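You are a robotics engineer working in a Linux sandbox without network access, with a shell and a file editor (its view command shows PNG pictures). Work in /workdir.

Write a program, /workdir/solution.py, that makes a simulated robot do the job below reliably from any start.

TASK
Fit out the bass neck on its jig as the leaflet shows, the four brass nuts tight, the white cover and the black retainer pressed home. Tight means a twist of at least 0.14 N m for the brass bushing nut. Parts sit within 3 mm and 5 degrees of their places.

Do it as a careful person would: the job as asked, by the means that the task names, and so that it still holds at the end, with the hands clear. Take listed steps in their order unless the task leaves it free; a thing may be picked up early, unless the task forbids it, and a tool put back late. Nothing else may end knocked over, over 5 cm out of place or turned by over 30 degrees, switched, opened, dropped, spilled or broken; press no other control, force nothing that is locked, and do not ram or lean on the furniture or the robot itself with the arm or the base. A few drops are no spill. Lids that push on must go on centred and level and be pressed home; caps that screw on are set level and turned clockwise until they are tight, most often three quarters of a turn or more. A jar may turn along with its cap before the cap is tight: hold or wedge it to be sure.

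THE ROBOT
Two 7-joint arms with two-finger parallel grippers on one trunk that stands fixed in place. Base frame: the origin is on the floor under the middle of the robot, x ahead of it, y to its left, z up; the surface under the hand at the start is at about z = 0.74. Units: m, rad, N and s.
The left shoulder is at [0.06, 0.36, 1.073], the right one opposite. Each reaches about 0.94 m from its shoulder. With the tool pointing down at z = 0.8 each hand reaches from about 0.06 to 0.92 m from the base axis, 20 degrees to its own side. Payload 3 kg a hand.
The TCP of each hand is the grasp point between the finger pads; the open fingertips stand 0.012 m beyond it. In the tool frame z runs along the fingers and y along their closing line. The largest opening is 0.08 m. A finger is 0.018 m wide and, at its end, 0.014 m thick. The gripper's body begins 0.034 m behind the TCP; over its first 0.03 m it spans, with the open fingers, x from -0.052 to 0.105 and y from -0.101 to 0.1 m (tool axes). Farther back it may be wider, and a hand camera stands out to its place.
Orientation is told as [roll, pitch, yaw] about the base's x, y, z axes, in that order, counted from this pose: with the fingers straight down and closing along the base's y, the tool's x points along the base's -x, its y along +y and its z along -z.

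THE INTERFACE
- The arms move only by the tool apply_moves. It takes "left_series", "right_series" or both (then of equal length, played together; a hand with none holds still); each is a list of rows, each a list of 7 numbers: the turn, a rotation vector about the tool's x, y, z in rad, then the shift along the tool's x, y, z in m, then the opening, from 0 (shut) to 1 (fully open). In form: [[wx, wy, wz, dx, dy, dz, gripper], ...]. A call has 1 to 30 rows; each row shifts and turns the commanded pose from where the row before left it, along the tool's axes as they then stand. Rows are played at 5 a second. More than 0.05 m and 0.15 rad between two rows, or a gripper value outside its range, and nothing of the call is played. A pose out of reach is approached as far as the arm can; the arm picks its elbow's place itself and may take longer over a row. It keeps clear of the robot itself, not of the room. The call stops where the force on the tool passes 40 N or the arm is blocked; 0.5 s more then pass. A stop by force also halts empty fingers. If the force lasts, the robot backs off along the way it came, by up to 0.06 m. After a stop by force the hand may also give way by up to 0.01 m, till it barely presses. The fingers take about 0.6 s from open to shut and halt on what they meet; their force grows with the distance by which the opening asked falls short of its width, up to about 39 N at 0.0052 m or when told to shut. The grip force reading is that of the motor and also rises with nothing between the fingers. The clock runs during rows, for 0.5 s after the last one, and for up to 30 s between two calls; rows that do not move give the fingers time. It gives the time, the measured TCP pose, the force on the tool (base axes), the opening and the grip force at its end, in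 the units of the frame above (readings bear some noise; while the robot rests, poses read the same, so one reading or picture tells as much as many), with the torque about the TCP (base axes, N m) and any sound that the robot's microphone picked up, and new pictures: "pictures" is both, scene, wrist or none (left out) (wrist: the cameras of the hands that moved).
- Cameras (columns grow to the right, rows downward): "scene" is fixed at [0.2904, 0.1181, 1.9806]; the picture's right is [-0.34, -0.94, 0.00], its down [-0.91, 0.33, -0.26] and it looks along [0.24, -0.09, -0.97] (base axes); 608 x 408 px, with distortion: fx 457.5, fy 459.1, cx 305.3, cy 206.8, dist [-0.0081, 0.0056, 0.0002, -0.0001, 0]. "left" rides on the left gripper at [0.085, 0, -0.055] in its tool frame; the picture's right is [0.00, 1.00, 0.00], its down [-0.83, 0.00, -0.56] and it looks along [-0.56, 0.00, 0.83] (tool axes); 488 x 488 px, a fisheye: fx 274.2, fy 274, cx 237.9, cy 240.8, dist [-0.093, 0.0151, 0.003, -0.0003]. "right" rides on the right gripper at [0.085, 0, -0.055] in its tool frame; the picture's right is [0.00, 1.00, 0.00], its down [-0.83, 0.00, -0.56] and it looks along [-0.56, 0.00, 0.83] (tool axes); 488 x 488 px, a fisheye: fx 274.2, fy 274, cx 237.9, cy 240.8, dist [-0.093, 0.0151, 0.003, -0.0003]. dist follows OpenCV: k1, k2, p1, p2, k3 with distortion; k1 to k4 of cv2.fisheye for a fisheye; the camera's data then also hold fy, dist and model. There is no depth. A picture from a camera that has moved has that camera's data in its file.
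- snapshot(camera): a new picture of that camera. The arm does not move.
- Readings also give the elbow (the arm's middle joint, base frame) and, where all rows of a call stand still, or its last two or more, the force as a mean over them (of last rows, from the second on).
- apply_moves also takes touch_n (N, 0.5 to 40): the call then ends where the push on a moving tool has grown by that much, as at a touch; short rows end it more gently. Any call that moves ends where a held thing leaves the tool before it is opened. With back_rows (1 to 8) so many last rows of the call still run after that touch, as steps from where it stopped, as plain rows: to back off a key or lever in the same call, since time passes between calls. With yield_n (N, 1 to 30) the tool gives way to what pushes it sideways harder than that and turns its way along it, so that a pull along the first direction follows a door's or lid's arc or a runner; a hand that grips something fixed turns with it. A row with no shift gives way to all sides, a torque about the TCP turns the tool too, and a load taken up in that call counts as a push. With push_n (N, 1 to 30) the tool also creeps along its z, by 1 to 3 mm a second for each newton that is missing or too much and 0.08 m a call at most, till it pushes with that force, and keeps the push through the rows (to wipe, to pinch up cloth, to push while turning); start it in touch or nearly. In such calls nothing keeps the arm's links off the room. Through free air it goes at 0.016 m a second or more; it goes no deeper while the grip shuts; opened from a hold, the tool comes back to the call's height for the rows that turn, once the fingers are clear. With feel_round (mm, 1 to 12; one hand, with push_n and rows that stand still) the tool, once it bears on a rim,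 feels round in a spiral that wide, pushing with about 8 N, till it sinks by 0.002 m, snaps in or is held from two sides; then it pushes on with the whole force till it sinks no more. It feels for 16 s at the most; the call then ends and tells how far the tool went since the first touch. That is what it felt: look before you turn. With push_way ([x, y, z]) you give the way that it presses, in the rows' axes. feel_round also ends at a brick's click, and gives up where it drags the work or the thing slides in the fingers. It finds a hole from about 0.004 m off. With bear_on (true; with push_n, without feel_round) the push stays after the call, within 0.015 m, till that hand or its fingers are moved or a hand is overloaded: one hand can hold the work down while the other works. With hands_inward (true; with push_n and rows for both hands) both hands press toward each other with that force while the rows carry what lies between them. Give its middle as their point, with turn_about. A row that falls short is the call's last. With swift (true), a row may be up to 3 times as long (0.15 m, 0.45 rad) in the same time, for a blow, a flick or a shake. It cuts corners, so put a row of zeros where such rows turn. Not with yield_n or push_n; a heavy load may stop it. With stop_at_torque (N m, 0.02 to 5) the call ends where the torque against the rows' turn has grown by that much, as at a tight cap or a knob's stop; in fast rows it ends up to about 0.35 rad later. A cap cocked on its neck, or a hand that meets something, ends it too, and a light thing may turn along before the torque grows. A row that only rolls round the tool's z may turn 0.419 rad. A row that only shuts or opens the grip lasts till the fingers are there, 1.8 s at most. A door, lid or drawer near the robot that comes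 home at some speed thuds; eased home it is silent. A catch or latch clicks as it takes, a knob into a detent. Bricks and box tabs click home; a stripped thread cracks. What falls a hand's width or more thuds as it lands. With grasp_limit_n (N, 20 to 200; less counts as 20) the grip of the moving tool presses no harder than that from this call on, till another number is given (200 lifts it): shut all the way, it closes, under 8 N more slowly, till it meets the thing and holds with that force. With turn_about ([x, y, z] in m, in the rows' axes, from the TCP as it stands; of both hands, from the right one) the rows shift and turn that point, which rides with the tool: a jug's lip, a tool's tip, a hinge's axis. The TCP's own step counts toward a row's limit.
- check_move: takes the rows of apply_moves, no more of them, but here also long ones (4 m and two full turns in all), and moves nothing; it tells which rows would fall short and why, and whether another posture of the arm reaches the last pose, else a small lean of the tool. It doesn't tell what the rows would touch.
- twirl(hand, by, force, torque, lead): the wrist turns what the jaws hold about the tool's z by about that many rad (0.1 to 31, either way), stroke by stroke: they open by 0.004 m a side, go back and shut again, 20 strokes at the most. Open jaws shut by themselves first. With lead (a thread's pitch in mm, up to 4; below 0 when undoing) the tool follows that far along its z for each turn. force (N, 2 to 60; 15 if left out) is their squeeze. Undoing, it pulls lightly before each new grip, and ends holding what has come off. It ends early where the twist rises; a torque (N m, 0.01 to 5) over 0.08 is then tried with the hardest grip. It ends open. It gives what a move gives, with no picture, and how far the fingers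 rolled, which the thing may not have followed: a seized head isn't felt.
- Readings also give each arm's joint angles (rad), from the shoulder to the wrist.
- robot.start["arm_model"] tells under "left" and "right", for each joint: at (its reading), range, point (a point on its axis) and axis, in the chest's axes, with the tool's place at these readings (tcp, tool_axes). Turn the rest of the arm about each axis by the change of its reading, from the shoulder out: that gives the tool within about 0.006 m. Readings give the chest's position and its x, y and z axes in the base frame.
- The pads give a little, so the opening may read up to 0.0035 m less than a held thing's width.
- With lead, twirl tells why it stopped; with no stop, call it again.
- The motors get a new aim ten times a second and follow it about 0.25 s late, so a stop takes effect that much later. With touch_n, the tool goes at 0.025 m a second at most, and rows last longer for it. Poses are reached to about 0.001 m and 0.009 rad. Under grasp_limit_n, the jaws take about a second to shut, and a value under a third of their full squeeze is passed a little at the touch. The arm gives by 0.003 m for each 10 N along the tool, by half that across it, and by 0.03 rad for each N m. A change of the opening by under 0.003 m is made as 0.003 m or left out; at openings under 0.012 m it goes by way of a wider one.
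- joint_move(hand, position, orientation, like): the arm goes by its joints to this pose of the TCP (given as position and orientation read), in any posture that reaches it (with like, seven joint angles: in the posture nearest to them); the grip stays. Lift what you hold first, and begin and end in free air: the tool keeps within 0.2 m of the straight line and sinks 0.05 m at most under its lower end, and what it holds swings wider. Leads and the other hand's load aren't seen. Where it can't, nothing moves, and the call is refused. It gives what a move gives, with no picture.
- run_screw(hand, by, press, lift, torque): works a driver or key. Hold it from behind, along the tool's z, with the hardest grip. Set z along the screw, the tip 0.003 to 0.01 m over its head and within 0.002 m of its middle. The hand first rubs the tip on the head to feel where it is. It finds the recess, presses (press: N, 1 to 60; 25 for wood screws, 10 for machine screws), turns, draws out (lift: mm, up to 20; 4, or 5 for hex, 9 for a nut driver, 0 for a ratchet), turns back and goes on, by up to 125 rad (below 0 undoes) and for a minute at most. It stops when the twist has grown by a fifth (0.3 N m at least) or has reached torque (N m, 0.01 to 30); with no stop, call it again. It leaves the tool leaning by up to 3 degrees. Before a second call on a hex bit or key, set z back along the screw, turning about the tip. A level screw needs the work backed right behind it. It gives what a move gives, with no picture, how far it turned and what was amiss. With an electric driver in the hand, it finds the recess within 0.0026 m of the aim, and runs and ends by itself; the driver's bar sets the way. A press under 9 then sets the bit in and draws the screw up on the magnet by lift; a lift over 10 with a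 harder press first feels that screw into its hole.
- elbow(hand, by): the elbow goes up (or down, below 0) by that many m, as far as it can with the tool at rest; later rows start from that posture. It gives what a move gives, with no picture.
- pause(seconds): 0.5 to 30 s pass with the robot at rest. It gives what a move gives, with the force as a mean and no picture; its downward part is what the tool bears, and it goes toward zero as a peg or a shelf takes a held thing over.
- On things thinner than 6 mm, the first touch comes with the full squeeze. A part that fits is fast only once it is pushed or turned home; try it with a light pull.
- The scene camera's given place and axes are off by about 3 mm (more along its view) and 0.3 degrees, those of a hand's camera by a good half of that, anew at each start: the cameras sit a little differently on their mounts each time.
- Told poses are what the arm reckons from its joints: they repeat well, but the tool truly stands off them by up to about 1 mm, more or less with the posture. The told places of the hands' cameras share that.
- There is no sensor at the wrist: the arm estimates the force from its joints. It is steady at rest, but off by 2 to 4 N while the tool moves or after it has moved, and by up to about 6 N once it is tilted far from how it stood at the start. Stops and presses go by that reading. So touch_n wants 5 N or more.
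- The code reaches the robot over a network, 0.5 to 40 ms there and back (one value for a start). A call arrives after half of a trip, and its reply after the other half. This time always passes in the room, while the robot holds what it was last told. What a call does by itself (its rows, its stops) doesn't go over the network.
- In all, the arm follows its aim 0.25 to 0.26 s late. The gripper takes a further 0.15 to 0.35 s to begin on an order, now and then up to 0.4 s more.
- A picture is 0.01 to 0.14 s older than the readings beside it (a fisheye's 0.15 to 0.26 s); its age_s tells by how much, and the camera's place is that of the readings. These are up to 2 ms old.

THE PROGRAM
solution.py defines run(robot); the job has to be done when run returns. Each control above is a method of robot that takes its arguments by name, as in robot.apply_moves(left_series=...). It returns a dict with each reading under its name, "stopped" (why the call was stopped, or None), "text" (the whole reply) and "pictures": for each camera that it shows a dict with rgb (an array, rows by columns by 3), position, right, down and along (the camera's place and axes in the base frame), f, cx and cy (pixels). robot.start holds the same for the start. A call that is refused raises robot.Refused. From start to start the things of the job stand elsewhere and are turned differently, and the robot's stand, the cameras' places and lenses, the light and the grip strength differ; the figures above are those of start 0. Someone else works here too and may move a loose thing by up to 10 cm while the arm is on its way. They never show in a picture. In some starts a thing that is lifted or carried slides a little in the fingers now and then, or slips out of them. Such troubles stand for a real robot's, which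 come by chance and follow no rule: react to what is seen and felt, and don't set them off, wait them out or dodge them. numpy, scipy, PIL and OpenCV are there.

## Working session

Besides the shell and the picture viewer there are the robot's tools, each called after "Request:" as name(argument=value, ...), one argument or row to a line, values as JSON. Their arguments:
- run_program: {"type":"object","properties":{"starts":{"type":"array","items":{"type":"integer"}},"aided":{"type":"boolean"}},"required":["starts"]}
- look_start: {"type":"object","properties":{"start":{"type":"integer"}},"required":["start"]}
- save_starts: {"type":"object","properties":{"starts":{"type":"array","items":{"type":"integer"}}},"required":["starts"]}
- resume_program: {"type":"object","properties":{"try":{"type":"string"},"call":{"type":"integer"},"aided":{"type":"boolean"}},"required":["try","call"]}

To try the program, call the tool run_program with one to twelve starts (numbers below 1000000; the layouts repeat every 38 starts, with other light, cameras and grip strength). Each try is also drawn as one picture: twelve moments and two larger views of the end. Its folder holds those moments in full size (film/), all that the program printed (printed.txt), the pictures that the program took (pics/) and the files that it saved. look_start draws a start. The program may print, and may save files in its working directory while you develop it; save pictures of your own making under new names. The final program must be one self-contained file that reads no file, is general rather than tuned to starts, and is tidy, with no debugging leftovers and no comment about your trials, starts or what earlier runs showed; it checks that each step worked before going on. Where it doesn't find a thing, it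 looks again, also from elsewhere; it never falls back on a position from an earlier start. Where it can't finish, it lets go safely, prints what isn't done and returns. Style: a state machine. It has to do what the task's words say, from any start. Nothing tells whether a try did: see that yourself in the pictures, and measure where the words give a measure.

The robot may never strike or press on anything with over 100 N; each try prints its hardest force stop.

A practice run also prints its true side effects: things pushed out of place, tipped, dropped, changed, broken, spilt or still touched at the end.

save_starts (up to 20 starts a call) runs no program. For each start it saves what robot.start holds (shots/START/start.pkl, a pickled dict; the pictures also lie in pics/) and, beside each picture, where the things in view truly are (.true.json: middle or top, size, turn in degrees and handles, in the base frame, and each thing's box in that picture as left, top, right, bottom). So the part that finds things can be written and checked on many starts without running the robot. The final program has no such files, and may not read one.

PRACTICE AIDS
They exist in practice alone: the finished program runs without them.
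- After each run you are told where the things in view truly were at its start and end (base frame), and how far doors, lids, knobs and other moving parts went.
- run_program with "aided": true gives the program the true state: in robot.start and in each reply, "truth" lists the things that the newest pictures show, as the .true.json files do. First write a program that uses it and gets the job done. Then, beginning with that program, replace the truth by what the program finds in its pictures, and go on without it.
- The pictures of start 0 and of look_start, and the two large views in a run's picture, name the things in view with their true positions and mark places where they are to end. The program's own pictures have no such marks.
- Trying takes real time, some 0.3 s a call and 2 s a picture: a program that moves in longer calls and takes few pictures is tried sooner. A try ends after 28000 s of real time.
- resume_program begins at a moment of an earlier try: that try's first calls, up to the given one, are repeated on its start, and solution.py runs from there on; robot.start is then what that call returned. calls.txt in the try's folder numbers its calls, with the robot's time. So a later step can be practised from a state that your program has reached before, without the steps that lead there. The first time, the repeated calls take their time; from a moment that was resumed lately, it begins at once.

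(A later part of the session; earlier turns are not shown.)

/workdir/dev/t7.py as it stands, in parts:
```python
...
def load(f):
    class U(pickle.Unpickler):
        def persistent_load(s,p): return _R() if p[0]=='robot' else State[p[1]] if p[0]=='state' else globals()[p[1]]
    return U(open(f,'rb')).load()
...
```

```bash
cd /workdir && cat src/g_planner.py; cat dev/harness.py dev/trace.py dev/r1.py dev/q11.py dev/build.sh dev/tt.sh
```

```text
# ---------------------------------------------------------------- ways to hold a part

NECKS = Kind("neck", NECK, 1, [UP], 360, None, None)

# A pinch: the spot between the pads and their closing directions (degrees) in the part's frame, the width there, how
# far the fingertips may reach past the spot (mm), a penalty, and whether the part can be put in its seat that way.
Pinch = collections.namedtuple("Pinch", "spot yaws width depths penalty fitting")
ALL_ROUND, ACROSS, ALONG = range(0, 360, 15), (90, 270), (0, 180)
PINCHES = {
    NECKS: [Pinch((x - 320, 0, -2), ACROSS, 48.6 - x / 27, (4,), abs(x) / 20, True) for x in (0, 25, -25)],
    HEADS: [Pinch((0, 0, 26), ALL_ROUND, 13.7, (9, 5), 0, True), Pinch((0, 0, 8), ACROSS, 26, (6, 2), 1, False)]
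    + [Pinch((0, y, 7), ALONG, 23.6, (4.5, 2), 1, False) for y in (-9, 9)],
    WASHERS: [Pinch((0, 0, 0.75), ALL_ROUND, 22.6, (3.75,), 0, True),
              Pinch((0, 0, 0.75), ALL_ROUND, 22.6, (0.75,), 2.5, True)],
    NUTS: [Pinch((0, 0, 4), range(0, 360, 60), 19, (2.5, 1.5, 0.5), 0, True),
           Pinch((0, 0, 4), range(15, 360, 30), 21.2, (2.5, 0.5), 0.8, True),
           Pinch((0, 0, 4), range(30, 360, 60), 21.9, (4, 2.5), 0.8, True)],
    BONES: [Pinch((x, 0, 8.5), ACROSS, 5, (2.2, 1), abs(x) / 15, True) for x in (0, -10, 10)]
    + [Pinch((0, 0, 9.6), ACROSS, 5, (0.9,), 1, True), Pinch((0, 0, 5.6), ALONG, 40, (4, 1.7, 0.5), 0.5, False)],
    RETAINERS: [Pinch((0, 0, 17), ALL_ROUND, 18.8, (4.5, 2.2), 0, True), Pinch((0, 0, 11.6), ALL_ROUND, 9, (2,), 0.3, False),
                Pinch((0, 0, 5), ALL_ROUND, 4.9, (2.5,), 0.8, False)],
    COVERS: [Pinch((-10, 0, 8.25), ACROSS, 21.6, (3.2, 1.55), 0, True),
             Pinch((0.15, 0, 8.25), ALONG, 40.1, (4, 1.55), 0.3, False)],
}

# How a part is seated: how far above its final place it is let go (mm), how widely it is felt into place if it does not
# go straight down (mm), with what force, and whether it has pegs, which may land on the headstock's face.
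Seating = collections.namedtuple("Seating", "release feel force pegs")
SEATING = {NECKS: Seating(0, 0, 0, False), HEADS: Seating(0, 3, 8, False), WASHERS: Seating(3.5, 2, 6, False),
           NUTS: Seating(6.3, 0, 0, False), BONES: Seating(0, 2, 8, False), RETAINERS: Seating(2, 0, 0, True),
           COVERS: Seating(2, 2, 12, True)}

# How far a part may lean (rad) when it is set down, and still right itself.
SWAY = {HEADS: 0.34, WASHERS: 1.1, NUTS: 0.7, BONES: 0.22, RETAINERS: 0, COVERS: 0}

# A grip: the tool's pose in the part's frame, the width, a penalty, and whether it serves for seating.
Grip = collections.namedtuple("Grip", "tool width penalty fitting")


def opening_for(width):
    return width + 6 * MM if width < 45 * MM else 70 * MM


@functools.cache
def grips_of(kind):
    """Every grip in which only the pads meet the part."""
    grips = []
    for pinch in PINCHES[kind]:
        spot, width = np.array(pinch.spot) * MM, pinch.width * MM
        for yaw, pitch in itertools.product(pinch.yaws, range(0, 360, 5)):
            axes = pointing(math.radians(yaw - 90), math.radians(pitch))
            points = (kind.shape.points - spot) @ axes / MM
            wide = np.abs(points[:, 1]) > pinch.width / 2 + 0.7
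            for depth, side in itertools.product(pinch.depths, (0, -6, 6)):
                x, z = np.abs(points[:, 0] + side), points[:, 2] + 12 - depth
                if not (wide & (x < 10) & (z < 12.3) | (x < 21) & (z < -31)).any():
                    penalty = pinch.penalty + 0.15 * (pinch.depths[0] - depth) + 0.05 * abs(side)
                    grips.append(Grip(pose(spot - axes @ [side, 0, 12 - depth] * MM, axes), width, penalty, pinch.fitting))
    return grips


# ---------------------------------------------------------------- room for the hands

def skin(boxes, spacing):
    """Points over the faces of the boxes."""
    found = []
    for low, high in boxes:
        grid = np.stack(np.meshgrid(*(np.linspace(a, b, math.ceil((b - a) / spacing) + 1) for a, b in zip(low, high))), -1)
        found.append(grid[((grid == low) | (grid == high)).any(-1)])
    return np.vstack(found)


def swept_fingers(width, opening):
    """The boxes that the fingers pass through from one width to the other."""
    both = np.array([finger_boxes(width), finger_boxes(opening)])
    return np.stack([both[:, :, 0].min(0), both[:, :, 1].max(0)], 1)


BODY_SKIN, NO_LOAD = skin(BODY_BOXES, 12 * MM), np.zeros((0, 3))


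class Room:
    """Tells where the hand fits among the things of a terrain."""

    def __init__(self, terrain):
        self.terrain = terrain
        self.grown = functools.cache(lambda margin: terrain.grown(margin * MM))

    def headroom(self, margin, tools, points):
        """How far the lowest of the tool's points stays above things widened by the margin (mm), at each of the poses."""
        found = []
        for batch in np.array_split(tools, 1 + len(tools) * len(points) // 50000):
            placed = points @ batch[:, :3, :3].transpose(0, 2, 1) + batch[:, None, :3, 3]
            found.append((placed[..., 2] - self.grown(margin).at(placed)).min(1))
        return np.concatenate(found)

    def crowding(self, tools, width):
        """How close the hand comes to things when it grips that width at these poses; infinite where it would hit them."""
        boxes, cost = swept_fingers(width, opening_for(width)), np.full(len(tools), np.inf)
        corners = ((1, skin(boxes, 1), -0.2), (4, skin(BODY_BOXES, 1), 3))
        faces, free = ((1, skin(boxes, 4 * MM), -0.2), (4, BODY_SKIN, 3)), np.arange(len(tools))
        for margin, points, least in corners + faces:
            free = free[self.headroom(margin, tools[free], points) > least * MM]
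        opened = skin(finger_boxes(opening_for(width)), 4 * MM)
        near_misses = ((2, opened, -0.2, 1), (4, opened, -0.2, 0.5), (9, BODY_SKIN, 6, 1))
        cost[free] = sum(toll * (self.headroom(margin, tools[free], points) < least * MM)
                         for margin, points, least, toll in near_misses)
        return cost

    def in_free_air(self, tools, opening, load=NO_LOAD):
        """By how much the hand and its load have more than enough height at these poses."""
        points = np.vstack([skin(finger_boxes(opening), 9 * MM), BODY_SKIN, load])
        return self.headroom(9, np.array(tools), points) - 12 * MM

    def route(self, hand, target, load):
        """Stations that take the hand over everything to the target: up, across and down."""
        routes = []
        for pull in (0, 0.06, -0.08, 0.12, 0.2):
            corners = [hand.aim] + [hand.drawn_in(end, pull) for end in (hand.aim, target) if pull] + [target]
            way = np.array([one for a, b in itertools.pairwise(corners)
                            for one in hand.between(a, b, hand.rows_needed(a, b, 0.07))])
            spare = self.in_free_air(way, max(hand.opening, hand.width), load)
            height = max(way[spare < 0, 2, 3] - spare[spare < 0], default=0)
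            way[:, 2, 3] = np.maximum(way[:, 2, 3], height)
            stations = [shifted(corner, UP * max(height - corner[2, 3], 0)) for corner in corners] + [target]
            legs = [gap(a, b) for a, b in itertools.pairwise([hand.aim] + stations)]
            length = sum(far for far, _ in legs) + (hand.spare_reach(way).min() < 3 * MM)
            routes.append((length, [station for station, leg in zip(stations, legs) if max(leg) > 0.5 * MM] or [target]))
            if length < gap(hand.aim, target)[0] + 0.15:
                break
        return min(routes, key=lambda route: route[0])[1]

    def viewpoints(self, hand, spot, distance, count):
        """The cost and the poses of so many clear views of the spot from different sides."""
        ranges, yaws, pitches = (1, 1.35, 1.7), np.radians(range(0, 360, 30)), (-0.2, 0.1, 0.35)
        choices = list(itertools.product(ranges, yaws, pitches))
        tools = np.array([camera_on(spot, distance * far, yaw, pitch) for far, yaw, pitch in choices])
        eyes = (tools @ CAMERA_SEAT)[:, :3, 3]
        around = spot + np.array([[0, 0, 0], [1, 1, 0], [1, -1, 0], [-1, 1, 0], [-1, -1, 0]]) * 8 * MM
        around[:, 2] = np.maximum(around[:, 2], self.terrain.at(around))
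        hidden = np.array([self.terrain.hides(around, eye).mean() for eye in eyes])
        turning = np.abs(hand.wrist(tools) - hand.wrist(hand.aim))
        cost = hand.strain(tools) + 5 * hidden + 0.1 * turning + [2 * (far - 1) - 1.5 * pitch for far, _, pitch in choices]
        cost[self.in_free_air(tools, 0.08) < 0] = np.inf
        total, chosen = 0, []
        for _ in range(count):
            best = cost.argmin()
            total += cost[best]
            chosen.append(tools[best])
            cost += 20 * np.maximum(unit(eyes - spot) @ unit(eyes[best] - spot) - 0.75, 0)
        return total, chosen


# ---------------------------------------------------------------- choosing hands and grips

Hold = collections.namedtuple("Hold", "cost hand grip place")

# The poses at which the right and the left hand meet, tip to tip, to pass a part on.
MEETING = {"right": pose([0.4, 0, 0.97], pointing(math.pi / 2, -math.pi / 2)),
           "left": pose([0.4, 0, 0.97], turn([-math.pi / 2, 0, 0]) @ pointing())}


def distrust(tools, shunned):
    """A cost for each of the poses that is turned much like one of those that are shunned."""
    return sum(1.5 * ((tools[..., :3, :3] * tool[:3, :3]).sum((-1, -2)) > 2.85) for tool in shunned)


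def holds(hand, grips, places, room, shunned=()):
    """The grips in which the hand can have the part at one of the places, each with the best of them; the best first."""
    found = []
    for width in sorted({grip.width for grip in grips}):
        alike = [grip for grip in grips if grip.width == width]
        tools = np.array(places)[None] @ np.array([grip.tool for grip in alike])[:, None]
        cost = hand.strain(tools) + 0.4 * (hand.side == "left") + distrust(tools, shunned)
        possible = np.isfinite(cost) & (cost <= np.sort(cost, 1)[:, min(7, len(places) - 1), None])
        cost[~possible] = np.inf
        cost[possible] += room.crowding(tools[possible], width)
        found += [Hold(row.min() + grip.penalty, hand, grip, places[row.argmin()])
                  for grip, row in zip(alike, cost) if np.isfinite(row.min())]
    return sorted(found, key=lambda hold: hold.cost)


def best_carry(picks, goals, room, seating):
    """Of the picks, the one whose grip also serves best at one of the goals: (cost, pick, put), or None."""
    picks, best = [pick for pick in picks if pick.grip.fitting or not seating], None
    for first in range(0, len(picks), 60):
        if best and picks[first].cost > best[0]:
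            break
        for hand in {pick.hand: None for pick in picks[first:first + 60]}:
            batch = {id(pick.grip): pick for pick in picks[first:first + 60] if pick.hand is hand}
            for put in holds(hand, [pick.grip for pick in batch.values()], goals, room):
                pick = batch[id(put.grip)]
                cost = pick.cost + put.cost - put.grip.penalty
                best = (cost, pick, put) if not best or cost < best[0] else best
    return best


def fingers_clash(a, b, margin):
    """Whether two hands come within the margin (mm) of each other when they hold a part in these grips."""
    points = apply(inverse(a.tool) @ b.tool, skin([*swept_fingers(b.width, opening_for(b.width)), BODY_BOXES[0]], 3 * MM))
    boxes = [*swept_fingers(a.width, opening_for(a.width)), *BODY_BOXES]
    return any(((points > low - margin * MM) & (points < high + margin * MM)).all(1).any() for low, high in boxes)


def best_handover(picks, puts):
    """The pick and the put with the other hand whose grips lie best for passing the part on: (cost, pick, put), or None."""
    pairs = []
    for giver, taker in (("right", "left"), ("left", "right")):
        givers, takers = ([hold for hold in group if hold.hand.side == side][:1500]
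                          for group, side in ((picks, giver), (puts, taker)))
        if givers and takers:
            facing = (inverse(MEETING[giver]) @ MEETING[taker])[:3, :3]
            wanted = np.array([(hold.grip.tool[:3, :3] @ facing).ravel() for hold in givers])
            offered = np.array([hold.grip.tool[:3, :3].ravel() for hold in takers])
            off = np.arccos(np.clip((wanted @ offered.T - 1) / 2, -1, 1))
            cost = np.add.outer([hold.cost for hold in givers], [hold.cost for hold in takers])
            cost += np.where(off < 0.85, off, np.inf)
            for i, j in zip(*np.unravel_index(np.argsort(cost, None)[:300], cost.shape)):
                pairs += [(cost[i, j], givers[i], takers[j])] if np.isfinite(cost[i, j]) else []
    pairs.sort(key=lambda pair: pair[0])
    found = (next(((cost + toll, a, b) for cost, a, b in pairs if not fingers_clash(a.grip, b.grip, margin)), None)
             for margin, toll in ((1.5, 0), (0.3, 1)))
    return min(filter(None, found), key=lambda pair: pair[0], default=None)


# ================= dev harness =================
import pickle, os, sys, time, io, traceback, json
class Proxy:
    def __init__(s, robot, n=0):
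        s._r = robot; s.Refused = robot.Refused; s.start = robot.start; s.n = n; s.truth = robot.start.get('truth'); s.verbose = False; s.t = robot.start.get('t', 0)
    def __getattr__(s, name):
        f = getattr(s._r, name)
        def call(**k):
            r = f(**k); s.n += 1
            if r.get('truth'): s.truth = r['truth']
            s.t = r.get('t', s.t)
            with open('log.txt', 'a') as o:
                kk = {a: (b if not a.endswith('series') else f'{len(b)} rows sum {np.sum(b, 0)[:6].round(4).tolist()} g={b[-1][6]:.3f}') for a, b in k.items() if a != 'pictures'}
                side = 'left' if ('left_series' in k or k.get('hand') == 'left') else 'right'
                extra = ' '.join(f"{x}={r[side + '_' + x]}" for x in ('position', 'orientation', 'force', 'torque', 'width', 'grasp_force', 'joint angles') if side + '_' + x in r)
                notes = ' | '.join(l for l in r['text'].split('\n') if not l.startswith(('left_', 'right_', 'chest', 't:', 'truth')) and 'joints allow' not in l)
                o.write(f"{s.n} t={s.t} {name} {kk} -> stop={r.get('stopped')} {extra} :: {notes[:400]}\n")
            return r
        return call
_look = Hand.look
def _saving_look(self, *a, **k):
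    p = _look(self, *a, **k); d = dict(p.__dict__); d['rgb'] = p.rgb.astype(np.uint8)
    d = {x: y for x, y in d.items() if x in ('rgb', 'focal', 'centre', 'bend', 'told', 'place', 'tool', 'width', 'tint')}
    d['truth'] = self.rig.robot.truth; d['side'] = self.side
    pickle.dump(d, open(f'p{self.rig.robot.n:04d}_{self.side}.pkl', 'wb')); p.n = self.rig.robot.n
    return p
Hand.look = _saving_look
def fmt(T): return f"{(T[:3,3]*1e3).round(2).tolist()} {np.degrees(turn_vector(T)).round(2).tolist()}"
def mmdeg(s): return f"{(s[:3]*1e3).round(2).tolist()} {np.degrees(s[3:]).round(2).tolist()}"
_G = globals()
class _P(pickle.Pickler):
    def persistent_id(s, o):
        if isinstance(o, Proxy): return ('robot', None)
        if isinstance(o, State): return ('state', o.name)
        if isinstance(o, type) and _G.get(o.__name__) is o and o.__module__ == _G['__name__']: return ('g', o.__name__)
        if type(o).__module__ == _G['__name__'] and type(o).__name__ in ('Shape', 'Kind'):
            for k, v in _G.items():
                if v is o and k.isupper(): return ('g', k)
def save_state(obj, robot, tag=''):
    with open(f'state_{robot.n:04d}_{tag}.pkl', 'wb') as f: _P(f).dump((robot.n, obj))
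def load_state(path, robot):
    class U(pickle.Unpickler):
        def persistent_load(s, p): return robot if p[0] == 'robot' else State[p[1]] if p[0] == 'state' else _G[p[1]]
    n, obj = U(open(path, 'rb')).load(); robot.n = n
    return obj
def true_pose(t):
    c = np.array(t['centre']); y = math.radians(t['yaw']); n = t['name']
    if n == 'machine head': T = pose(c, yaw=y + math.pi / 2) @ pose([-.023, 0, -.027])
    elif n == 'bass neck': T = pose(c, yaw=y) @ pose([.2935, 0, .001])
    else: T = pose(c, yaw=y + (math.pi / 2 if 'bone' in n else 0)) @ pose([0, 0, -{'headstock washer': .00075, 'bone string nut': .0056, 'brass bushing nut': .004, 'truss rod cover': .005, 'round string retainer': .01}[n]])
    return T
def find_state(robot):
    import glob
    best = None; k = json.loads(state_key(robot.start))
    for f in sorted(glob.glob('/workdir/runs/*/state_*.pkl'), key=os.path.getmtime, reverse=True):
        m = f[:-4] + '.key'
        if not os.path.exists(m): continue
        q = json.loads(open(m).read()); d = abs(q[0] - k[0]) / 1000 + np.abs(np.array(q[1:]) - np.array(k[1:])).max()
        if best is None or d < best[0] - 1e-9: best = (d, f)
    print('resume', k, best)
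    if best and best[0] < .004: return load_state(best[1], robot)
def state_key(r): return json.dumps([r.get('t'), r.get('right_position'), r.get('left_position')])
def checkpoint(obj, rig, tag):
    r = rig.reading = rig.robot.pause(seconds=0.5); save_state(obj, rig.robot, tag)
    open(f'state_{rig.robot.n:04d}_{tag}.key', 'w').write(state_key(r))


# ================= dev trace =================
_FITS=[]
_fit=fit
def fit(shape,guess,pictures,*a,**k):
    r=_fit(shape,guess,pictures,*a,**k); _FITS.append((shape,guess,r)); return r
def _now(): return f"[{_ROBOT.n} t={_ROBOT.t:.0f}]"
def _lean(T): return round(math.degrees(math.acos(np.clip(-T[2,2],-1,1))))
def _wrap(cls,name,after):
    f=getattr(cls,name)
    def g(self,*a,**k):
        _FITS.clear()
        try: r=f(self,*a,**k)
        except Trouble as e:
            try: after(self,a,e)
            except Exception: pass
            raise
        try: after(self,a,r)
        except Exception: traceback.print_exc()
        return r
    setattr(cls,name,g)
def _f(i=-1,only=None):
    F=[x for x in _FITS if only is None or x[0] is only]
    if not F: return '-'
    s,g,r=F[i] if i is not None else max(F,key=lambda x:x[2].support); return f"{mmdeg(step_between(g,r.place))} s={r.support:.2f} n={r.count}"
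def _tr(part):
    if not _ROBOT.truth: return ''
    t=min(_ROBOT.truth,key=lambda t:np.linalg.norm(np.array(t['centre'])-part.middle)+(t['name'][:2]!={'wa':'he','ne':'ba','re':'ro','co':'tr'}.get(part.kind.name[:2],part.kind.name[:2])))
    return f" TRUE {t['centre']} {t['yaw']} {t['tilt']}"
_wrap(Handler,'make_sure_of',lambda s,a,r:print(_now(),' sure',a[0].kind.name,_f(0)))
_wrap(Handler,'grasp',lambda s,a,r:print(_now(),' grasp w',a[0].width,'want',round(a[2].width,4),'miss',None if isinstance(r,Trouble) else ((r.held@a[2].tool)[:3,3]*1e3).round(2).tolist()))
def _inhand(s,a,r):
    i=[k for k,x in enumerate(_FITS) if x[2].place is s.held][0]; H=_FITS[0][1]; K=s.part.kind
    print(_now(),' inhand',((middle_of(K,s.held)-middle_of(K,H))*1e3).round(1).tolist(),np.degrees(step_between(H,s.held)[3:]).round(1).tolist(),f"s={_FITS[i][2].support:.2f}/{_FITS[0][2].support:.2f} n={_FITS[i][2].count}",'SLID' if i>=len(_FITS)//18 else '',s.hand.width)
_wrap(Load,'correct',_inhand)
_wrap(Scout,'anchor',lambda s,a,r:_FITS and print(_now(),' anchor',_f()))
_wrap(Fitter,'drift',lambda s,a,r:a[0].kind in (RETAINERS,COVERS,HEADS,BONES) and print(_now(),' drift',(r*1e3).round(2).tolist(),f's={_FITS[-1][2].support:.2f} n={_FITS[-1][2].count}'))
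_wrap(Load,'bears_on',lambda s,a,r:print(_now(),' bears_on',round(r*1e3,2)))
_wrap(Fitter,'insert',lambda s,a,r:print(_now(),' insert',r,'off',mmdeg(step_between(a[1],s.load.hand.pose@s.load.held))))
def _seen(s,a,r):
    K=a[0].kind; b=max(_FITS,key=lambda x:x[2].support)[2]; pl=r.place if r else b.place; T=inverse(s.bench.place_of(a[0]))@pl
    V=best_pictures(a[1],pl[:3,3],s.bench.terrain(a[0].part),3); t=tones_on(K,pl,V) if V else np.zeros((0,3))
    print(_now(),' seen_in',K.name,f'{len(V)}/{len(a[1])}',bool(r),f's={b.support:.2f} n={b.count}','tones',np.median(t,0).astype(float).round(2).tolist() if len(t) else None,'off',((middle_of(K,T)-K.shape.middle)*1e3).round(1).tolist(),_tr(r) if r else '')
_wrap(Scout,'seen_in',_seen)
_wrap(Hand,'unwind',lambda s,a,r:print(_now(),' UNWIND',s.side,s.read('joint angles')))
_wrap(Fitter,'sight_neck',lambda s,a,r:print(_now(),' neck',_f(None),'to goal',mmdeg(step_between(s.bench.place_of(s.bench.seats[4]),s.bench.neck.place))))
_wrap(Fitter,'seat_neck',lambda s,a,r:print(_now(),' neck end',_f(None),'to goal',mmdeg(step_between(s.bench.place_of(s.bench.seats[4]),s.bench.neck.place))))
_wrap(Scout,'examine',lambda s,a,r:print(_now(),' examine',a[0].kind.name,fmt(a[0].place),'->',[fmt(p.place) for p in s.bench.loose[-1:] if p.kind is a[0].kind and np.linalg.norm(p.middle-a[0].middle)<.03]))
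_wrap(Scout,'search_near',lambda s,a,r:print(_now(),' search_near',a[0].round(3),'missing',{k.name:n for k,n in s.bench.missing().items()}))
_find_parts=find_parts
def find_parts(*a):
    t=time.process_time(); r=_find_parts(*a); print(_now(),f' found in {time.process_time()-t:.0f}s',[(x.kind.name[:4],(middle_of(x.kind,x.place)*1e3).round().tolist(),round(x.score,2),round(math.degrees(tilt_of(x.place)))) for x in r]); return r
_push=Hand.push_down
def _push_down(self,force,rows,**k):
    a=self.pose; _push(self,force,rows,**k)
    print(_now(),' push',force,k,'went',((self.pose-a)[:3,3]*1e3).round(2).tolist(),'z',round(self.pose[2,3]*1e3,1),'F',self.read('force'),[l[:90] for l in self.rig.reading['text'].split('\n') if l.startswith(('heard','stopped'))])
Hand.push_down=_push_down
_stroke=Fitter.stroke
def _stroke2(hand,end,height):
    w,j,n=hand.width,hand.read('joint angles')[6],_ROBOT.n; r=_stroke(hand,end,height)
    print(_now(),f"  stroke h={height*1e3:.1f} z={hand.pose[2,3]*1e3:.1f} w {w}->{hand.width} j {j}->{hand.read('joint angles')[6]} calls {_ROBOT.n-n} T={hand.read('torque')[2]} F={hand.read('force')}",r); return r
Fitter.stroke=staticmethod(_stroke2)
_make=Job.make
def _make2(self,m):
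    if isinstance(m,Drag): print(_now(),f"DRAG {m.part.kind.name} {m.hand.side} {m.cost:.1f} lean {_lean(m.tool)} by {(m.shift*1e3).round()}")
    elif m: print(_now(),f"MOVE {m.part.kind.name} {(m.part.middle*1e3).round().tolist()} {'seat' if m.seat else 'spot'} {m.pick.hand.side}>{m.put.hand.side} cost {m.cost:.1f} lean {_lean(m.pick.place@m.pick.grip.tool)},{_lean(m.put.place@m.put.grip.tool)} w{m.pick.grip.width*1e3:.0f} p{m.pick.grip.penalty:.1f}")
    return _make(self,m)
Job.make=_make2
class _Tee:
    def __init__(s,o): s.o=o
    def write(s,t):
        with open('trace.txt','a') as f: f.write(t)
    def flush(s): pass
STOP_AT=None; CAP=7000
def run(robot):
    global _ROBOT
    out=sys.stdout; sys.stdout=_Tee(out); t0=time.time()
    _ROBOT=robot=Proxy(robot); job=None
    try:
        job=(find_state(robot) if robot.start.get('t',0)>1 else None) or Job(robot)
        if robot.start.get('t',0)>1: job.fitter.rig.reading=robot.start
        last=job.state
        while job.state not in (State.DONE,State.STUCK) and job.state.name!=STOP_AT and time.time()-t0<CAP:
            job.step()
            if job.state is not last or job.state is State.NUTS:
                checkpoint(job,job.fitter.rig,job.state.name); print(_now(),'STATE',job.state.name,f'real {time.time()-t0:.0f}'); last=job.state
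        if job.state in (State.DONE,State.STUCK): job.finish()
        else: checkpoint(job,job.fitter.rig,'CAP')
    except Exception: traceback.print_exc(file=sys.stdout); print('CRASH',traceback.format_exc()[-600:],file=out)
    finally: sys.stdout=out
    print(job and job.state.name, job and {k.name:v for k,v in job.troubles.items() if v}, _now(), f'real {time.time()-t0:.0f}')
from lib import *
import re
def trace(run): return open(f'/workdir/runs/{run}/trace.txt').read().split('\n')
def pic(run,n): return P(glob.glob(f'/workdir/runs/{run}/p{n:04d}_*.pkl')[0])
def calls(run,pat): return [int(l[1:].split()[0]) for l in trace(run) if re.search(pat,l) and l.startswith('[')]
class _R: pass
def state(run,tag,i=0):
    f=sorted(glob.glob(f'/workdir/runs/{run}/state_*_{tag}.pkl'))[i]
    class U(pickle.Unpickler):
        def persistent_load(s,p): return _R() if p[0]=='robot' else State[p[1]] if p[0]=='state' else globals()[p[1]]
    return U(open(f,'rb')).load()[1]
def mmdeg(s): return f"{(s[:3]*1e3).round(2).tolist()} {np.degrees(s[3:]).round(2).tolist()}"
def rel(a,b):
    T=inverse(a)@b; return mmdeg(np.r_[T[:3,3],turn_vector(T)])
from r1 import *
run='027_start27'
for i in (0,1):
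    job=state(run,'COVER',i); b=job.fitter.bench; part=b.lying(COVERS)[0]
    print(fmt(part.place), 'up in part', part.place[2,:3].round(2), 'in board', (apply(inverse(b.board),part.middle)*1e3).round(), np.degrees(yaw_of(inverse(b.board)@part.place)))
    pl=job.planner; room=Room(b.terrain(part)); picks=pl.picks(part,room); print(len(picks),[(round(h.cost,1),h.grip.width) for h in picks[:3]])
    t,c=pl.presses(part,room); print('presses',len(t)); print('drag',pl.dragged(part,room))
fs=sorted(glob.glob(f'/workdir/runs/{run}/p0*.pkl')); ns=[int(os.path.basename(f)[1:5]) for f in fs]
ims=[]
for n in [n for n in ns if 372<n<=391]:
    p=pic(run,n); ims+=[zoom(p,part.middle,.05,300,[(COVER,part.place)])]
show(ims,3)
#!/bin/bash
# build.sh [dev files...] -> solution.py
cd /workdir; cat src/*.py > solution.py
if [ $# -gt 0 ]; then cat dev/harness.py >> solution.py; for f in "$@"; do cat dev/$f >> solution.py; done; fi
python3 -m py_compile solution.py && wc -l solution.py
#!/bin/bash
# tt.sh run first last [exclude-regex] : compact trace
awk -v a=$2 -v b=$3 '{ if (match($0,/^\[[0-9]+/)) n=substr($0,2,RLENGTH-1)+0; if (n>=a && n<=b) print }' /workdir/runs/$1/trace.txt | grep -vE "${4:-XXXX}" | sed -E 's/np.float64\(([^)]*)\)/\1/g; s/([0-9]\.[0-9]{2})[0-9]{5,}/\1/g; s/\.0([],])/\1/g; s/, / /g; s/machine head/MH/g; s/ t=[0-9]+//; s/brass nut/nut/g; s/stopped in row [0-9]+ \([a-z]+ hand\): //; s/  +/ /g' | cut -c1-${5:-170}
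```

```bash
cd /workdir && cp -r src /tmp/src_029 && dev/tt.sh 029_start71 285 330 | head -30; grep -E "^(29[6-9]|30[0-9]|31[0-2]) " runs/029_start71/log.txt | sed -E 's/force=[^]]*\]//; s/grasp_//' | cut -c1-330; python3 - <<'E'
import pickle
s=pickle.load(open('/workdir/shots/0/start.pkl','rb'))
for side in ('left','right'):
    m=s['arm_model'][side]
    print(side,m['range'],m['at']); print(m['axis'][6],m['tool_axes'])
E
```

```text
[286] grasp w 0.0183 want 0.019 miss [-0.92 0 -1.05]
[289] inhand [0.7 0.2 0.3] [0.1 -0.2 0.8] s=0.64/0.64 n=75 0.0183
[292] insert True off [-0.92 -0.36 0.49] [0.09 0.19 0.26]
[295] seen_in nut 1/1 True s=0.76 n=96 tones [-0.36 0.91 0.03] off [0.1 -0 5.9] 
[296] STATE NUTS real 905
[306] stroke h=5.9 z=820.0 w 0.0186->0.0186 j 2.07->2.07 calls 0 T=-0.08 F=[0.7 3.7 1.7] False
[310] stroke h=5.7 z=820.6 w 0.0186->0.0186 j 2.072->2.072 calls 0 T=-0.01 F=[2.5 2.2 2.6] False
[314] stroke h=5.6 z=819.8 w 0.0186->0.0186 j 2.07->2.07 calls 0 T=-0.12 F=[1.3 2 1.4] False
[317] stroke h=5.4 z=819.7 w 0.0186->0.0186 j 2.07->2.07 calls 0 T=-0.03 F=[1 1.8 1.4] False
[320] stroke h=5.2 z=819.7 w 0.0186->0.0186 j 2.068->2.068 calls 0 T=-0.01 F=[1.1 1.8 1.4] False
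[323] stroke h=5.1 z=819.7 w 0.0186->0.0186 j 2.068->2.068 calls 0 T=-0.03 F=[1 1.8 1.4] False
[326] stroke h=4.9 z=819.7 w 0.0186->0.0186 j 2.075->2.075 calls 0 T=-0.03 F=[1.2 1.6 1.3] False
[329] stroke h=4.7 z=819.8 w 0.0186->0.0186 j 2.073->2.073 calls 0 T=-0.05 F=[1.1 1.6 1.3] False
296 t=563.6 pause {'seconds': 0.5} -> stop=None position=[0.7359, 0.0833, 0.8653] orientation=[-0.002, -0.257, 1.066]  torque=[-0.13, -0.07, 0.14] width=0.0254 force=0.1 joint angles=[0.679, 0.986, -0.178, 1.15, 0.365, 0.813, -0.695] :: 
297 t=568.2 apply_moves {'right_series': '16 rows sum [0.134, 0.2551, 1.0542, 0.5764, -0.3278, -0.2728] g=0.312'} -> stop=None position=[0.3775, -0.548, 1.0501] orientation=[0.002, -0.009, -0.004]  torque=[-0.17, 0.18, 0.04] width=0.0254 force=0.1 joint angles=[0.18, -0.682, -0.674, 2.637, -0.449, 1.107, -0.161] :: 
298 t=571.5 apply_moves {'left_series': '13 rows sum [-0.0015, 0.0003, 1.0291, -0.5068, -0.2338, 0.1965] g=0.337'} -> stop=None position=[0.7402, 0.0908, 0.8528] orientation=[0.002, 0.003, -1.031]  torque=[0.11, 0.32, -0.09] width=0.0285 force=0.1 joint angles=[-0.141, 0.993, 0.737, 1.36, -0.705, 1.058, -0.316] :: 
299 t=572.7 apply_moves {'left_series': '3 rows sum [0.0003, -0.0009, 0.0004, -0.0001, -0.0007, 0.0246] g=0.337'} -> stop=None position=[0.7403, 0.0912, 0.8284] orientation=[0.002, 0.003, -1.031]  torque=[0.2, 0.17, 0.03] width=0.0285 force=0.1 joint angles=[-0.126, 1.028, 0.712, 1.351, -0.717, 1.026, -0.312] :: 
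300 t=574.0 apply_moves {'left_series': '4 rows sum [0.0003, -0.0009, 0.0004, -0.0002, -0.0008, -0.0002] g=0.337'} -> stop=None position=[0.74, 0.0908, 0.8282] orientation=[0.002, 0.003, -1.031]  torque=[0.12, 0.19, 0.04] width=0.0285 force=0.1 joint angles=[-0.124, 1.028, 0.71, 1.351, -0.716, 1.026, -0.312] :: 
301 t=575.4 apply_moves {'left_series': '4 rows sum [0.0003, -0.0009, 0.0004, -0.0001, -0.0006, -0.0003] g=0.337'} -> stop=None position=[0.7388, 0.0906, 0.8296] orientation=[0.002, 0.003, -1.031]  torque=[0.24, 0.23, -0.01] width=0.0285 force=0.1 joint angles=[-0.126, 1.023, 0.71, 1.36, -0.716, 1.025, -0.309] :: 
302 t=576.7 apply_moves {'left_series': '4 rows sum [0.0003, -0.0009, 0.0004, -0.0003, -0.0001, 0.0003] g=0.337'} -> stop=None position=[0.7392, 0.0901, 0.8287] orientation=[0.002, 0.003, -1.031]  torque=[0.11, 0.22, -0.03] width=0.0285 force=0.0 joint angles=[-0.122, 1.026, 0.709, 1.354, -0.714, 1.025, -0.311] :: 
303 t=578.1 apply_moves {'left_series': '4 rows sum [0.0003, -0.0009, 0.0004, -0.0001, -0.0002, -0.0001] g=0.337'} -> stop=None position=[0.7388, 0.0898, 0.8291] orientation=[0.002, 0.003, -1.031]  torque=[0.25, 0.13, -0.01] width=0.0285 force=0.1 joint angles=[-0.122, 1.025, 0.709, 1.356, -0.712, 1.025, -0.311] :: 
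304 t=579.0 apply_moves {'left_series': '2 rows sum [0.0003, -0.0009, 0.0004, -0.0, 0.0, 0.0081] g=0.337', 'touch_n': 7} -> stop=None position=[0.7389, 0.0896, 0.8203] orientation=[-0.003, -0.003, -1.031]  torque=[0.14, -0.02, -0.02] width=0.0285 force=0.0 joint angles=[-0.122, 1.037, 0.703, 1.356, -0.714, 1.005, -0.312] :: 
305 t=582.6 apply_moves {'left_series': '8 rows sum [0.0, 0.0, -3.1416, 0.0, 0.0, 0.0] g=0.337'} -> stop=None position=[0.7386, 0.0913, 0.8203] orientation=[0.002, 0.001, 2.107]  torque=[-0.13, 0.0, -0.07] width=0.0285 force=0.2 joint angles=[0.981, 1.133, -0.887, 1.344, 0.915, 1.091, 2.068] :: 
306 t=584.5 apply_moves {'left_series': '1 rows sum [0.0, 0.0, 0.0, 0.0, 0.0, 0.0] g=0.000', 'limit_n': 27} -> stop=None position=[0.7388, 0.0906, 0.8203] orientation=[0.002, 0.0, 2.108]  torque=[-0.15, 0.05, -0.08] width=0.0186 grasp_force=24.4 joint angles=[0.979, 1.133, -0.885, 1.34, 0.913, 1.093, 2.07] :: 
307 t=585.6 apply_moves {'left_series': '1 rows sum [0.0, 0.0, 0.0, 0.0, 0.0, 0.0] g=0.337'} -> stop=None position=[0.7387, 0.0895, 0.8199] orientation=[0.002, 0.0, 2.108]  torque=[-0.23, 0.04, -0.06] width=0.0267 force=0.1 joint angles=[0.979, 1.134, -0.885, 1.339, 0.913, 1.094, 2.073] :: 
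308 t=586.4 apply_moves {'left_series': '1 rows sum [0.0034, -0.0016, -0.001, 0.0015, 0.0005, -0.0004] g=0.337'} -> stop=None position=[0.7389, 0.0885, 0.8213] orientation=[0.002, 0.0, 2.108]  torque=[-0.2, -0.02, -0.11] width=0.0267 force=0.1 joint angles=[0.979, 1.133, -0.885, 1.337, 0.911, 1.096, 2.075] :: 
309 t=587.8 apply_moves {'left_series': '13 rows sum [0.0, 0.0, -5.236, 0.0, 0.0, 0.0] g=0.337'} -> stop=None position=[0.7389, 0.0883, 0.8208] orientation=[0.0, -0.001, 2.211]  torque=[0.03, 0.15, 0.11] width=0.0267 force=0.1 joint angles=[1.147, 1.494, -1.375, 1.302, 1.442, 1.405, 2.075] :: left hand out of reach, approached a
310 t=589.1 apply_moves {'left_series': '1 rows sum [0.0, 0.0, 0.0, 0.0, 0.0, 0.0] g=0.000', 'limit_n': 27} -> stop=None position=[0.7396, 0.089, 0.8209] orientation=[-0.002, -0.002, 2.21]  torque=[0.05, 0.06, -0.01] width=0.0186 grasp_force=24.3 joint angles=[1.147, 1.494, -1.377, 1.302, 1.442, 1.403, 2.072] :: 
311 t=590.3 apply_moves {'left_series': '1 rows sum [0.0, 0.0, 0.0, 0.0, 0.0, 0.0] g=0.337'} -> stop=None position=[0.7385, 0.088, 0.8211] orientation=[-0.002, -0.002, 2.21]  torque=[0.02, 0.08, 0.02] width=0.0267 force=0.1 joint angles=[1.15, 1.494, -1.377, 1.306, 1.442, 1.403, 2.073] :: 
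312 t=591.0 apply_moves {'left_series': '1 rows sum [0.0014, 0.0005, 0.001, -0.0012, -0.0009, 0.0003] g=0.337'} -> stop=None position=[0.7392, 0.0894, 0.8201] orientation=[-0.002, -0.002, 2.21]  torque=[0.02, 0.08, 0.0] width=0.0267 force=0.1 joint angles=[1.147, 1.494, -1.375, 1.306, 1.442, 1.401, 2.07] :: 
left [[-2.86234, 2.86234], [-1.72788, 1.72788], [-2.86234, 2.86234], [0.10472, 3.03687], [-2.86234, 2.86234], [-0.57596, 3.12414], [-3.64774, 2.07694]] [0.47019, -0.01606, 0.15586, 2.23646, 0.00297, 0.92084, 0.625]
[-0.0003, 0.0, 1.0] [[-1.0, -0.0007, -0.0003], [-0.0007, 1.0, 0.0], [0.0003, 0.0, -1.0]]
right [[-2.86234, 2.86234], [-1.72788, 1.72788], [-2.86234, 2.86234], [0.10472, 3.03687], [-2.86234, 2.86234], [-0.57596, 3.12414], [-3.64774, 2.07694]] [-0.04189, -0.17069, 0.00349, 2.35497, 0.00105, 0.95766, -0.03875]
[-0.0003, 0.0002, -1.0] [[-1.0, 0.0003, 0.0003], [0.0003, 1.0, 0.0002], [-0.0003, 0.0002, -1.0]]
```

```bash
cd /workdir && cat src/e_scene.py | sed -n 1,200p; cat src/b_models.py
```

```text
# ---------------------------------------------------------------- the bench as a map

GREY, WOOD, PAINT, LACQUER, FRETS, CLUTTER = range(6)


class Terrain:
    """The highest point over each square millimetre of the bench, and what sort of surface lies there.

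    Where things jut out over others, floor and roof tell from where to where the space below them is free.
    """

    CORNER, SIZE = np.array([0.1, -0.9]), (1200, 1900)

    def __init__(self):
        self.height, self.surface = np.full(self.SIZE, TABLE, np.float32), np.full(self.SIZE, GREY, np.uint8)
        self.floor, self.roof = self.height.copy(), np.zeros(self.SIZE, np.float32)

    @classmethod
    def cells(cls, points):
        index = np.rint((points[..., :2] - cls.CORNER) / MM).astype(int)
        return np.clip(index[..., 0], 0, cls.SIZE[0] - 1), np.clip(index[..., 1], 0, cls.SIZE[1] - 1)

    def at(self, points):
        return self.height[self.cells(points)]

    def is_roofed(self, points):
        return points[..., 2] < self.roof[self.cells(points)]

    def under(self, points):
        """The height of what lies under each of the points, or of what it is sunk in."""
        return np.where(self.is_roofed(points), self.floor[self.cells(points)], self.at(points))

    def add(self, shape, place, surfaces=CLUTTER):
        for corners, surface in zip(shape.solids, np.broadcast_to(surfaces, len(shape.solids))):
            points = apply(place, corners)
            rows, columns = self.cells(points)
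            window = np.s_[rows.min():rows.max() + 1, columns.min():columns.max() + 1]
            mask = np.zeros(self.height[window].shape, np.uint8)
            cv2.fillConvexPoly(mask, cv2.convexHull(np.c_[columns - columns.min(), rows - rows.min()].astype(np.int32)), 1)
            bottom, top, floor, roof = points[:, 2].min(), points[:, 2].max(), self.floor[window], self.roof[window]
            standing, raised = (mask > 0) & (bottom < floor + 4 * MM), (mask > 0) & (self.height[window] < top)
            floor[standing] = np.maximum(floor[standing], top)
            roof[(mask > 0) & ~standing & ((roof == 0) | (roof > bottom))] = bottom
            self.height[window][raised], self.surface[window][raised] = top, surface

    def grown(self, margin):
        """The same map with everything wider by the margin."""
        other, size = copy.copy(self), 2 * round(margin / MM) + 1
        other.height = cv2.dilate(self.height, cv2.getStructuringElement(cv2.MORPH_ELLIPSE, (size, size)))
        return other

    def hides(self, points, eye):
        ways, hidden = unit(eye - points), np.zeros(len(points), bool)
        for step in (2, 4, 6, 9, 12, 16, 21, 27, 34, 42, 52, 64, 80, 100, 130, 170):
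            on_way = points + ways * step * MM
            hidden |= on_way[:, 2] < self.at(on_way) - 1 * MM
        return hidden


class Plan:
    """A grid over the bench on which pictures are laid as if they had been taken from straight above."""

    def __init__(self, low, high, cell):
        self.cell = cell
        self.flat = np.stack(np.meshgrid(*(np.arange(a, b, cell) for a, b in zip(low, high)), indexing="ij"), -1)

    def tones(self, picture, height, terrain=None, farthest=0.6):
        """The picture's tones at each cell, and how well the picture shows that cell (0: not at all)."""
        points = np.dstack([self.flat, np.broadcast_to(height, self.flat.shape[:2])])
        distance = np.linalg.norm(points - picture.eye, axis=-1)
        seen = (distance < farthest) & (picture.eye[2] - points[..., 2] > 0.45 * distance)
        pixels = picture.project(points[seen])
        good = picture.shows(points[seen], pixels)
        if terrain:
            good &= ~terrain.hides(points[seen], picture.eye)
        seen[seen] = good
        tones = np.zeros(points.shape, np.float32)
        if good.any():
            tones[seen] = picture.sample(pixels[good], picture.tones)
        return tones, seen * (0.2 / distance) ** 2

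    def blend(self, pictures, height):
        """The tones of all pictures together, and where any of them shows the bench."""
        tones, weights = (np.array(part) for part in zip(*(self.tones(picture, height) for picture in pictures)))
        return (tones * weights[..., None]).sum(0) / (weights.sum(0)[..., None] + 1e-9), weights.sum(0) > 0

    def disc(self, radius):
        size = 2 * round(radius / self.cell) + 1
        return cv2.getStructuringElement(cv2.MORPH_ELLIPSE, (size, size))

    def patch(self, mask, closing, opening):
        """The places of the largest patch in the mask, once gaps are closed and thin bits taken off."""
        mask = cv2.morphologyEx(mask.astype(np.uint8), cv2.MORPH_CLOSE, self.disc(closing))
        labels, count = ndimage.label(cv2.morphologyEx(mask, cv2.MORPH_OPEN, self.disc(opening)))
        return self.flat[labels == 1 + np.bincount(labels.ravel())[1:].argmax()] if count else self.flat[:0, 0]


WHOLE_BENCH = Plan((0.2, -0.7), (1.15, 0.7), 3 * MM)


def table_tint(rgb):
    """The table's colour in a picture from high above, in which it is the commonest dark thing."""
    colours = cv2.blur(rgb.astype(np.float32), (5, 5))[100:300, 100:380].reshape(-1, 3) + 10
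    return np.median(colours[colours.sum(1) < np.median(colours.sum(1))], 0) * 1.15


def frame_round(places, height):
    """The pose of the least rectangle round the places, with x along its length and to the robot's right."""
    middle, (length, width), angle = cv2.minAreaRect((places / MM).astype(np.float32))
    yaw = math.radians(angle if length > width else angle + 90)
    return pose([middle[0] * MM, middle[1] * MM, height], yaw=wrap(yaw + math.pi / 2, math.pi) - math.pi / 2)


def spot_plate(pictures):
    """The rough pose of the jig's green plate, or None."""
    tones, _ = WHOLE_BENCH.blend(pictures, PLATE_TOP)
    places = WHOLE_BENCH.patch((tones[..., 2] > 0.14) & (tones[..., 1] < 0.35), 18 * MM, 12 * MM)
    return frame_round(places, PLATE_TOP) if len(places) > 400 else None


def best_fit(shape, guesses, pictures, loose, least):
    """The pose of the best supported fit from any of the guesses, or None."""
    fits = [fit(shape, guess, pictures, loose, (10, 8, 6, 4, 3, 2, 1.5)) for guess in guesses]
    best = max(fits, key=lambda one: one.support * (one.count > 50))
    return best.place if best.support > least and best.count > 50 else None


def nearest(pictures, spot, count):
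    """Those of the pictures that show the spot best."""
    showing = [picture for picture in pictures if picture.shows(spot[None])[0]]
    return sorted(showing, key=lambda picture: np.linalg.norm(picture.eye - spot))[:count]


def find_neck(pictures):
    """The neck's pose, from its pink headstock, or None."""
    for height in (TABLE + 14 * MM, HEAD_TOP, HEAD_TOP + 20 * MM):
        tones, _ = WHOLE_BENCH.blend(pictures, height)
        places = WHOLE_BENCH.patch(tones[..., 2] < -0.22, 9 * MM, 12 * MM)
        if len(places) > 500:
            rough = frame_round(places, height)
            guesses = [rough @ pose(yaw=yaw) @ pose([x * MM, 0, 0]) for yaw in (0, math.pi) for x in (4, 12)]
            neck = best_fit(HEAD, guesses, nearest(pictures, rough[:3, 3], 3), slack(6, 4, 2, 3), 0.35)
            if neck is not None:
                return neck
    return None


def find_board(pictures, jig):
    """The pose of the wooden parts board, or None."""
    tones, _ = WHOLE_BENCH.blend(pictures, BOARD_TOP)
    beside = apply(inverse(jig), np.dstack([WHOLE_BENCH.flat, tones[..., 0]]))[..., 0] > 85 * MM
    places = WHOLE_BENCH.patch(beside & (tones[..., 1] > 0.35) & (tones[..., 2] > -0.15), 3 * MM, 21 * MM)
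    if len(places) < 1500:
        return None
    rough = frame_round(places, BOARD_TOP)
    return best_fit(BOARD, [rough, rough @ pose(yaw=math.pi)], nearest(pictures, rough[:3, 3], 5), slack(6, 0, 0, 3), 0.3)


def find_leaflet(pictures, jig):
    """The pose of the leaflet that leans behind the jig, from its white foot; at the worst, close behind the jig."""
    tones, _ = WHOLE_BENCH.blend(pictures, TABLE)
    offset = WHOLE_BENCH.flat - jig[:2, 3]
    behind = (offset[..., 0] > 80 * MM) & (offset[..., 1] > -0.4)
    white = behind & (tones[..., 0] > 0.45) & (tones[..., 1] < 0.35)
    places = WHOLE_BENCH.patch(white, 15 * MM, 15 * MM)
    if len(places) < 500:
        return pose(apply(jig, [0.2, 0.11, TABLE - PLATE_TOP]), jig[:3, :3])
    ys = np.unique(places[:, 1])
    xs = np.array([places[places[:, 1] == y, 0].min() for y in ys])
    lines = [np.abs(xs - slope * (ys - y) - x) < 4 * MM
             for slope in np.arange(-0.3, 0.31, 0.015) for x, y in zip(xs[::4], ys[::4])]
    foot = max(lines, key=np.sum)
    slope, x = np.polyfit(ys[foot], xs[foot], 1)
    strip = (white & (np.abs(WHOLE_BENCH.flat @ [1, -slope] - x - 4 * MM) < 8 * MM)).any(0)
    runs, _ = ndimage.label(ndimage.binary_closing(strip, np.ones(4)))
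    end = WHOLE_BENCH.flat[0, runs == 1 + np.bincount(runs)[1:].argmax(), 1].min()
    return pose([x + slope * end - 2 * MM, end, TABLE], yaw=-math.pi / 2 - math.atan(slope))


def find_table_corner(pictures, jig):
    """Where the table ends toward the robot (x) and to its right (y), from the brown rim of its grey top."""
    tones, seen = WHOLE_BENCH.blend(pictures, TABLE)
    warmth, offset = np.ma.masked_array(tones[..., 1], ~seen), WHOLE_BENCH.flat - jig[:2, 3]
    xs, ys = offset[:, 0, 0], offset[0, :, 1]
    corner = []
    for along, band, beyond in ((xs, warmth[:, np.abs(ys + 0.2) < 0.25], -0.1), (ys, warmth[np.abs(xs) < 0.24].T, -0.38)):
        profile = np.ma.median(band, 1)
        corner.append(along[((profile[:-2] - profile[2:]).filled(0) * (along[2:] < beyond)).argmax() + 1])
    return jig[:2, 3] + corner


# ---------------------------------------------------------------- the kit

TABLE = 0.740
PLATE_TOP = TABLE + 35.5 * MM
POCKET_FLOOR = TABLE + 30 * MM
HEAD_TOP = TABLE + 58.7 * MM
BOARD_TOP = TABLE + 8 * MM
POSTS = [(32.5, 24), (32.5, -24), (-32.5, 24), (-32.5, -24)]

# Jig and neck: the origin lies between the four posts, on the top face; x points to the headstock's tip.
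PLATE = Shape([(box(115, 90), -5.5, 0)], [(box(28.6, 25.6, x, y), -5.5, 0) for x, y in POSTS], cell=0.3, spacing=3)
PLATE_RIBS = Shape([(box(115, 90), -18, -5.5)]
                   + [(box(115, width, 0, y), -5.5, 0) for y, width in ((0, 22), (41, 8), (-41, 8))]
                   + [(box(length, 90, x), -5.5, 0) for x, length in ((0, 36), (52.2, 10.6), (-52.2, 10.6))],
                   cell=2, spacing=50)
HEADSTOCK = mirrored([(76, 0.1), (78.4, 4.5), (80, 11), (80, 19.4), (77.3, 27.7), (71.3, 35.5), (63.7, 40), (53, 42.2),
                      (-50, 42.5), (-57.6, 42.1), (-65.2, 40), (-72.8, 36.2), (-80.3, 31.5), (-87.9, 25.8),
                      (-94, 22.1), (-101.6, 20.8), (-106.9, 20.6)])
SLOT_X, SLOT_FLOOR, COVER_X = -115.1, 6.9, -76.9
HEAD = Shape([(HEADSTOCK, -14, 0), (box(4.7, 40.4, SLOT_X + 5.3), 0, 10.7),
              (mirrored([(-107.5, 20.2), (-200, 21.9)]), 2, SLOT_FLOOR),
              (mirrored([(SLOT_X - 3, 20.3), (-200, 21.9)]), 2, 10.7)],
             [(disc(14.8, x, y), -14, 0) for x, y in POSTS]
             + [(disc(5.7, sides=12), -8, 0), (disc(7.4, COVER_X, sides=12), -0.5, 0)]
             + [(disc(3.7, COVER_X + x, sides=8), -8, 0) for x in (-11.1, 11.1)], cell=0.3, spacing=2)
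NECK = Shape([(HEADSTOCK, -14, 0), (mirrored([(-107.5, 20.2), (-150, 21)]), -14, 10.7),
              (mirrored([(-150, 21), (-667, 30.5)]), -14, 12)], cell=1, spacing=6)
JIG_BASE = Shape([(box(700, 120, -272.5), -35.5, -18)], cell=2, spacing=50)
CRADLE = Shape([(box(32, 86, -590), -18, 30)], cell=2, spacing=50)

# The parts board: the origin lies in the middle of its top face. The leaflet's lies at the right end of its foot.
BOARD = Shape([(box(219.7, 169.6), -8, 0), (box(30, 30, -70, 52), 0, 11.5), (box(36, 11, 0, 52), 0, 8)]
              + [(box(4.5, 24, x, 52), 0, 5) for x in (65.5, 75.5)]
              + [(box(9, 29, x, -55), 0, 8) for x in (-78, -26, 26, 78)], cell=0.5, spacing=4)
LEAFLET = Shape([(box(440, 200 - 0.4 * z, -215, 100 + 0.2 * z), 0, z + 10) for z in range(0, 290, 10)], cell=10, spacing=500)

# Loose parts: the origin lies on the main axis, at the bottom.
MACHINE_HEAD = Shape([(box(20, 22), 0, 1.2), (box(23.6, 26), 1.2, 14.1), (disc(13.7), 14.1, 36), (disc(8.9), 36, 53.4),
                      (box(22, 4.2, 22.5), 9.6, 11.6),
                      (mirrored([(57.8, 10.4), (52, 13.8), (46.1, 14.3), (33.5, 5.1)]), 10, 11.6)], creases=False)
WASHER = Shape([(disc(22.6, sides=36), 0, 1.5)], [(disc(14.7), 0, 1.5)])
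NUT = Shape([(disc(19 / math.cos(math.pi / 6), sides=6), 0, 8)], [(disc(14), 0, 8)], spacing=1.2)
BONE = Shape([(box(40, 5), 0, 11.2)], spacing=1.2)
COVER = Shape([(mirrored([(20.2, 2.6), (18.7, 4.5), (2.3, 9.05), (-17.8, 10.8), (-19.9, 8.7)]), 6.7, 9.8)]
              + [(disc(3.2, x, sides=8), 0, 6.7) for x in (-11, 11)], spacing=1.2)
RETAINER = Shape([(disc(4.9, sides=16), 0, 8.6), (disc(9), 8.6, 14.6), (disc(18.8, sides=32), 14.6, 19.5)], spacing=1.2)
```

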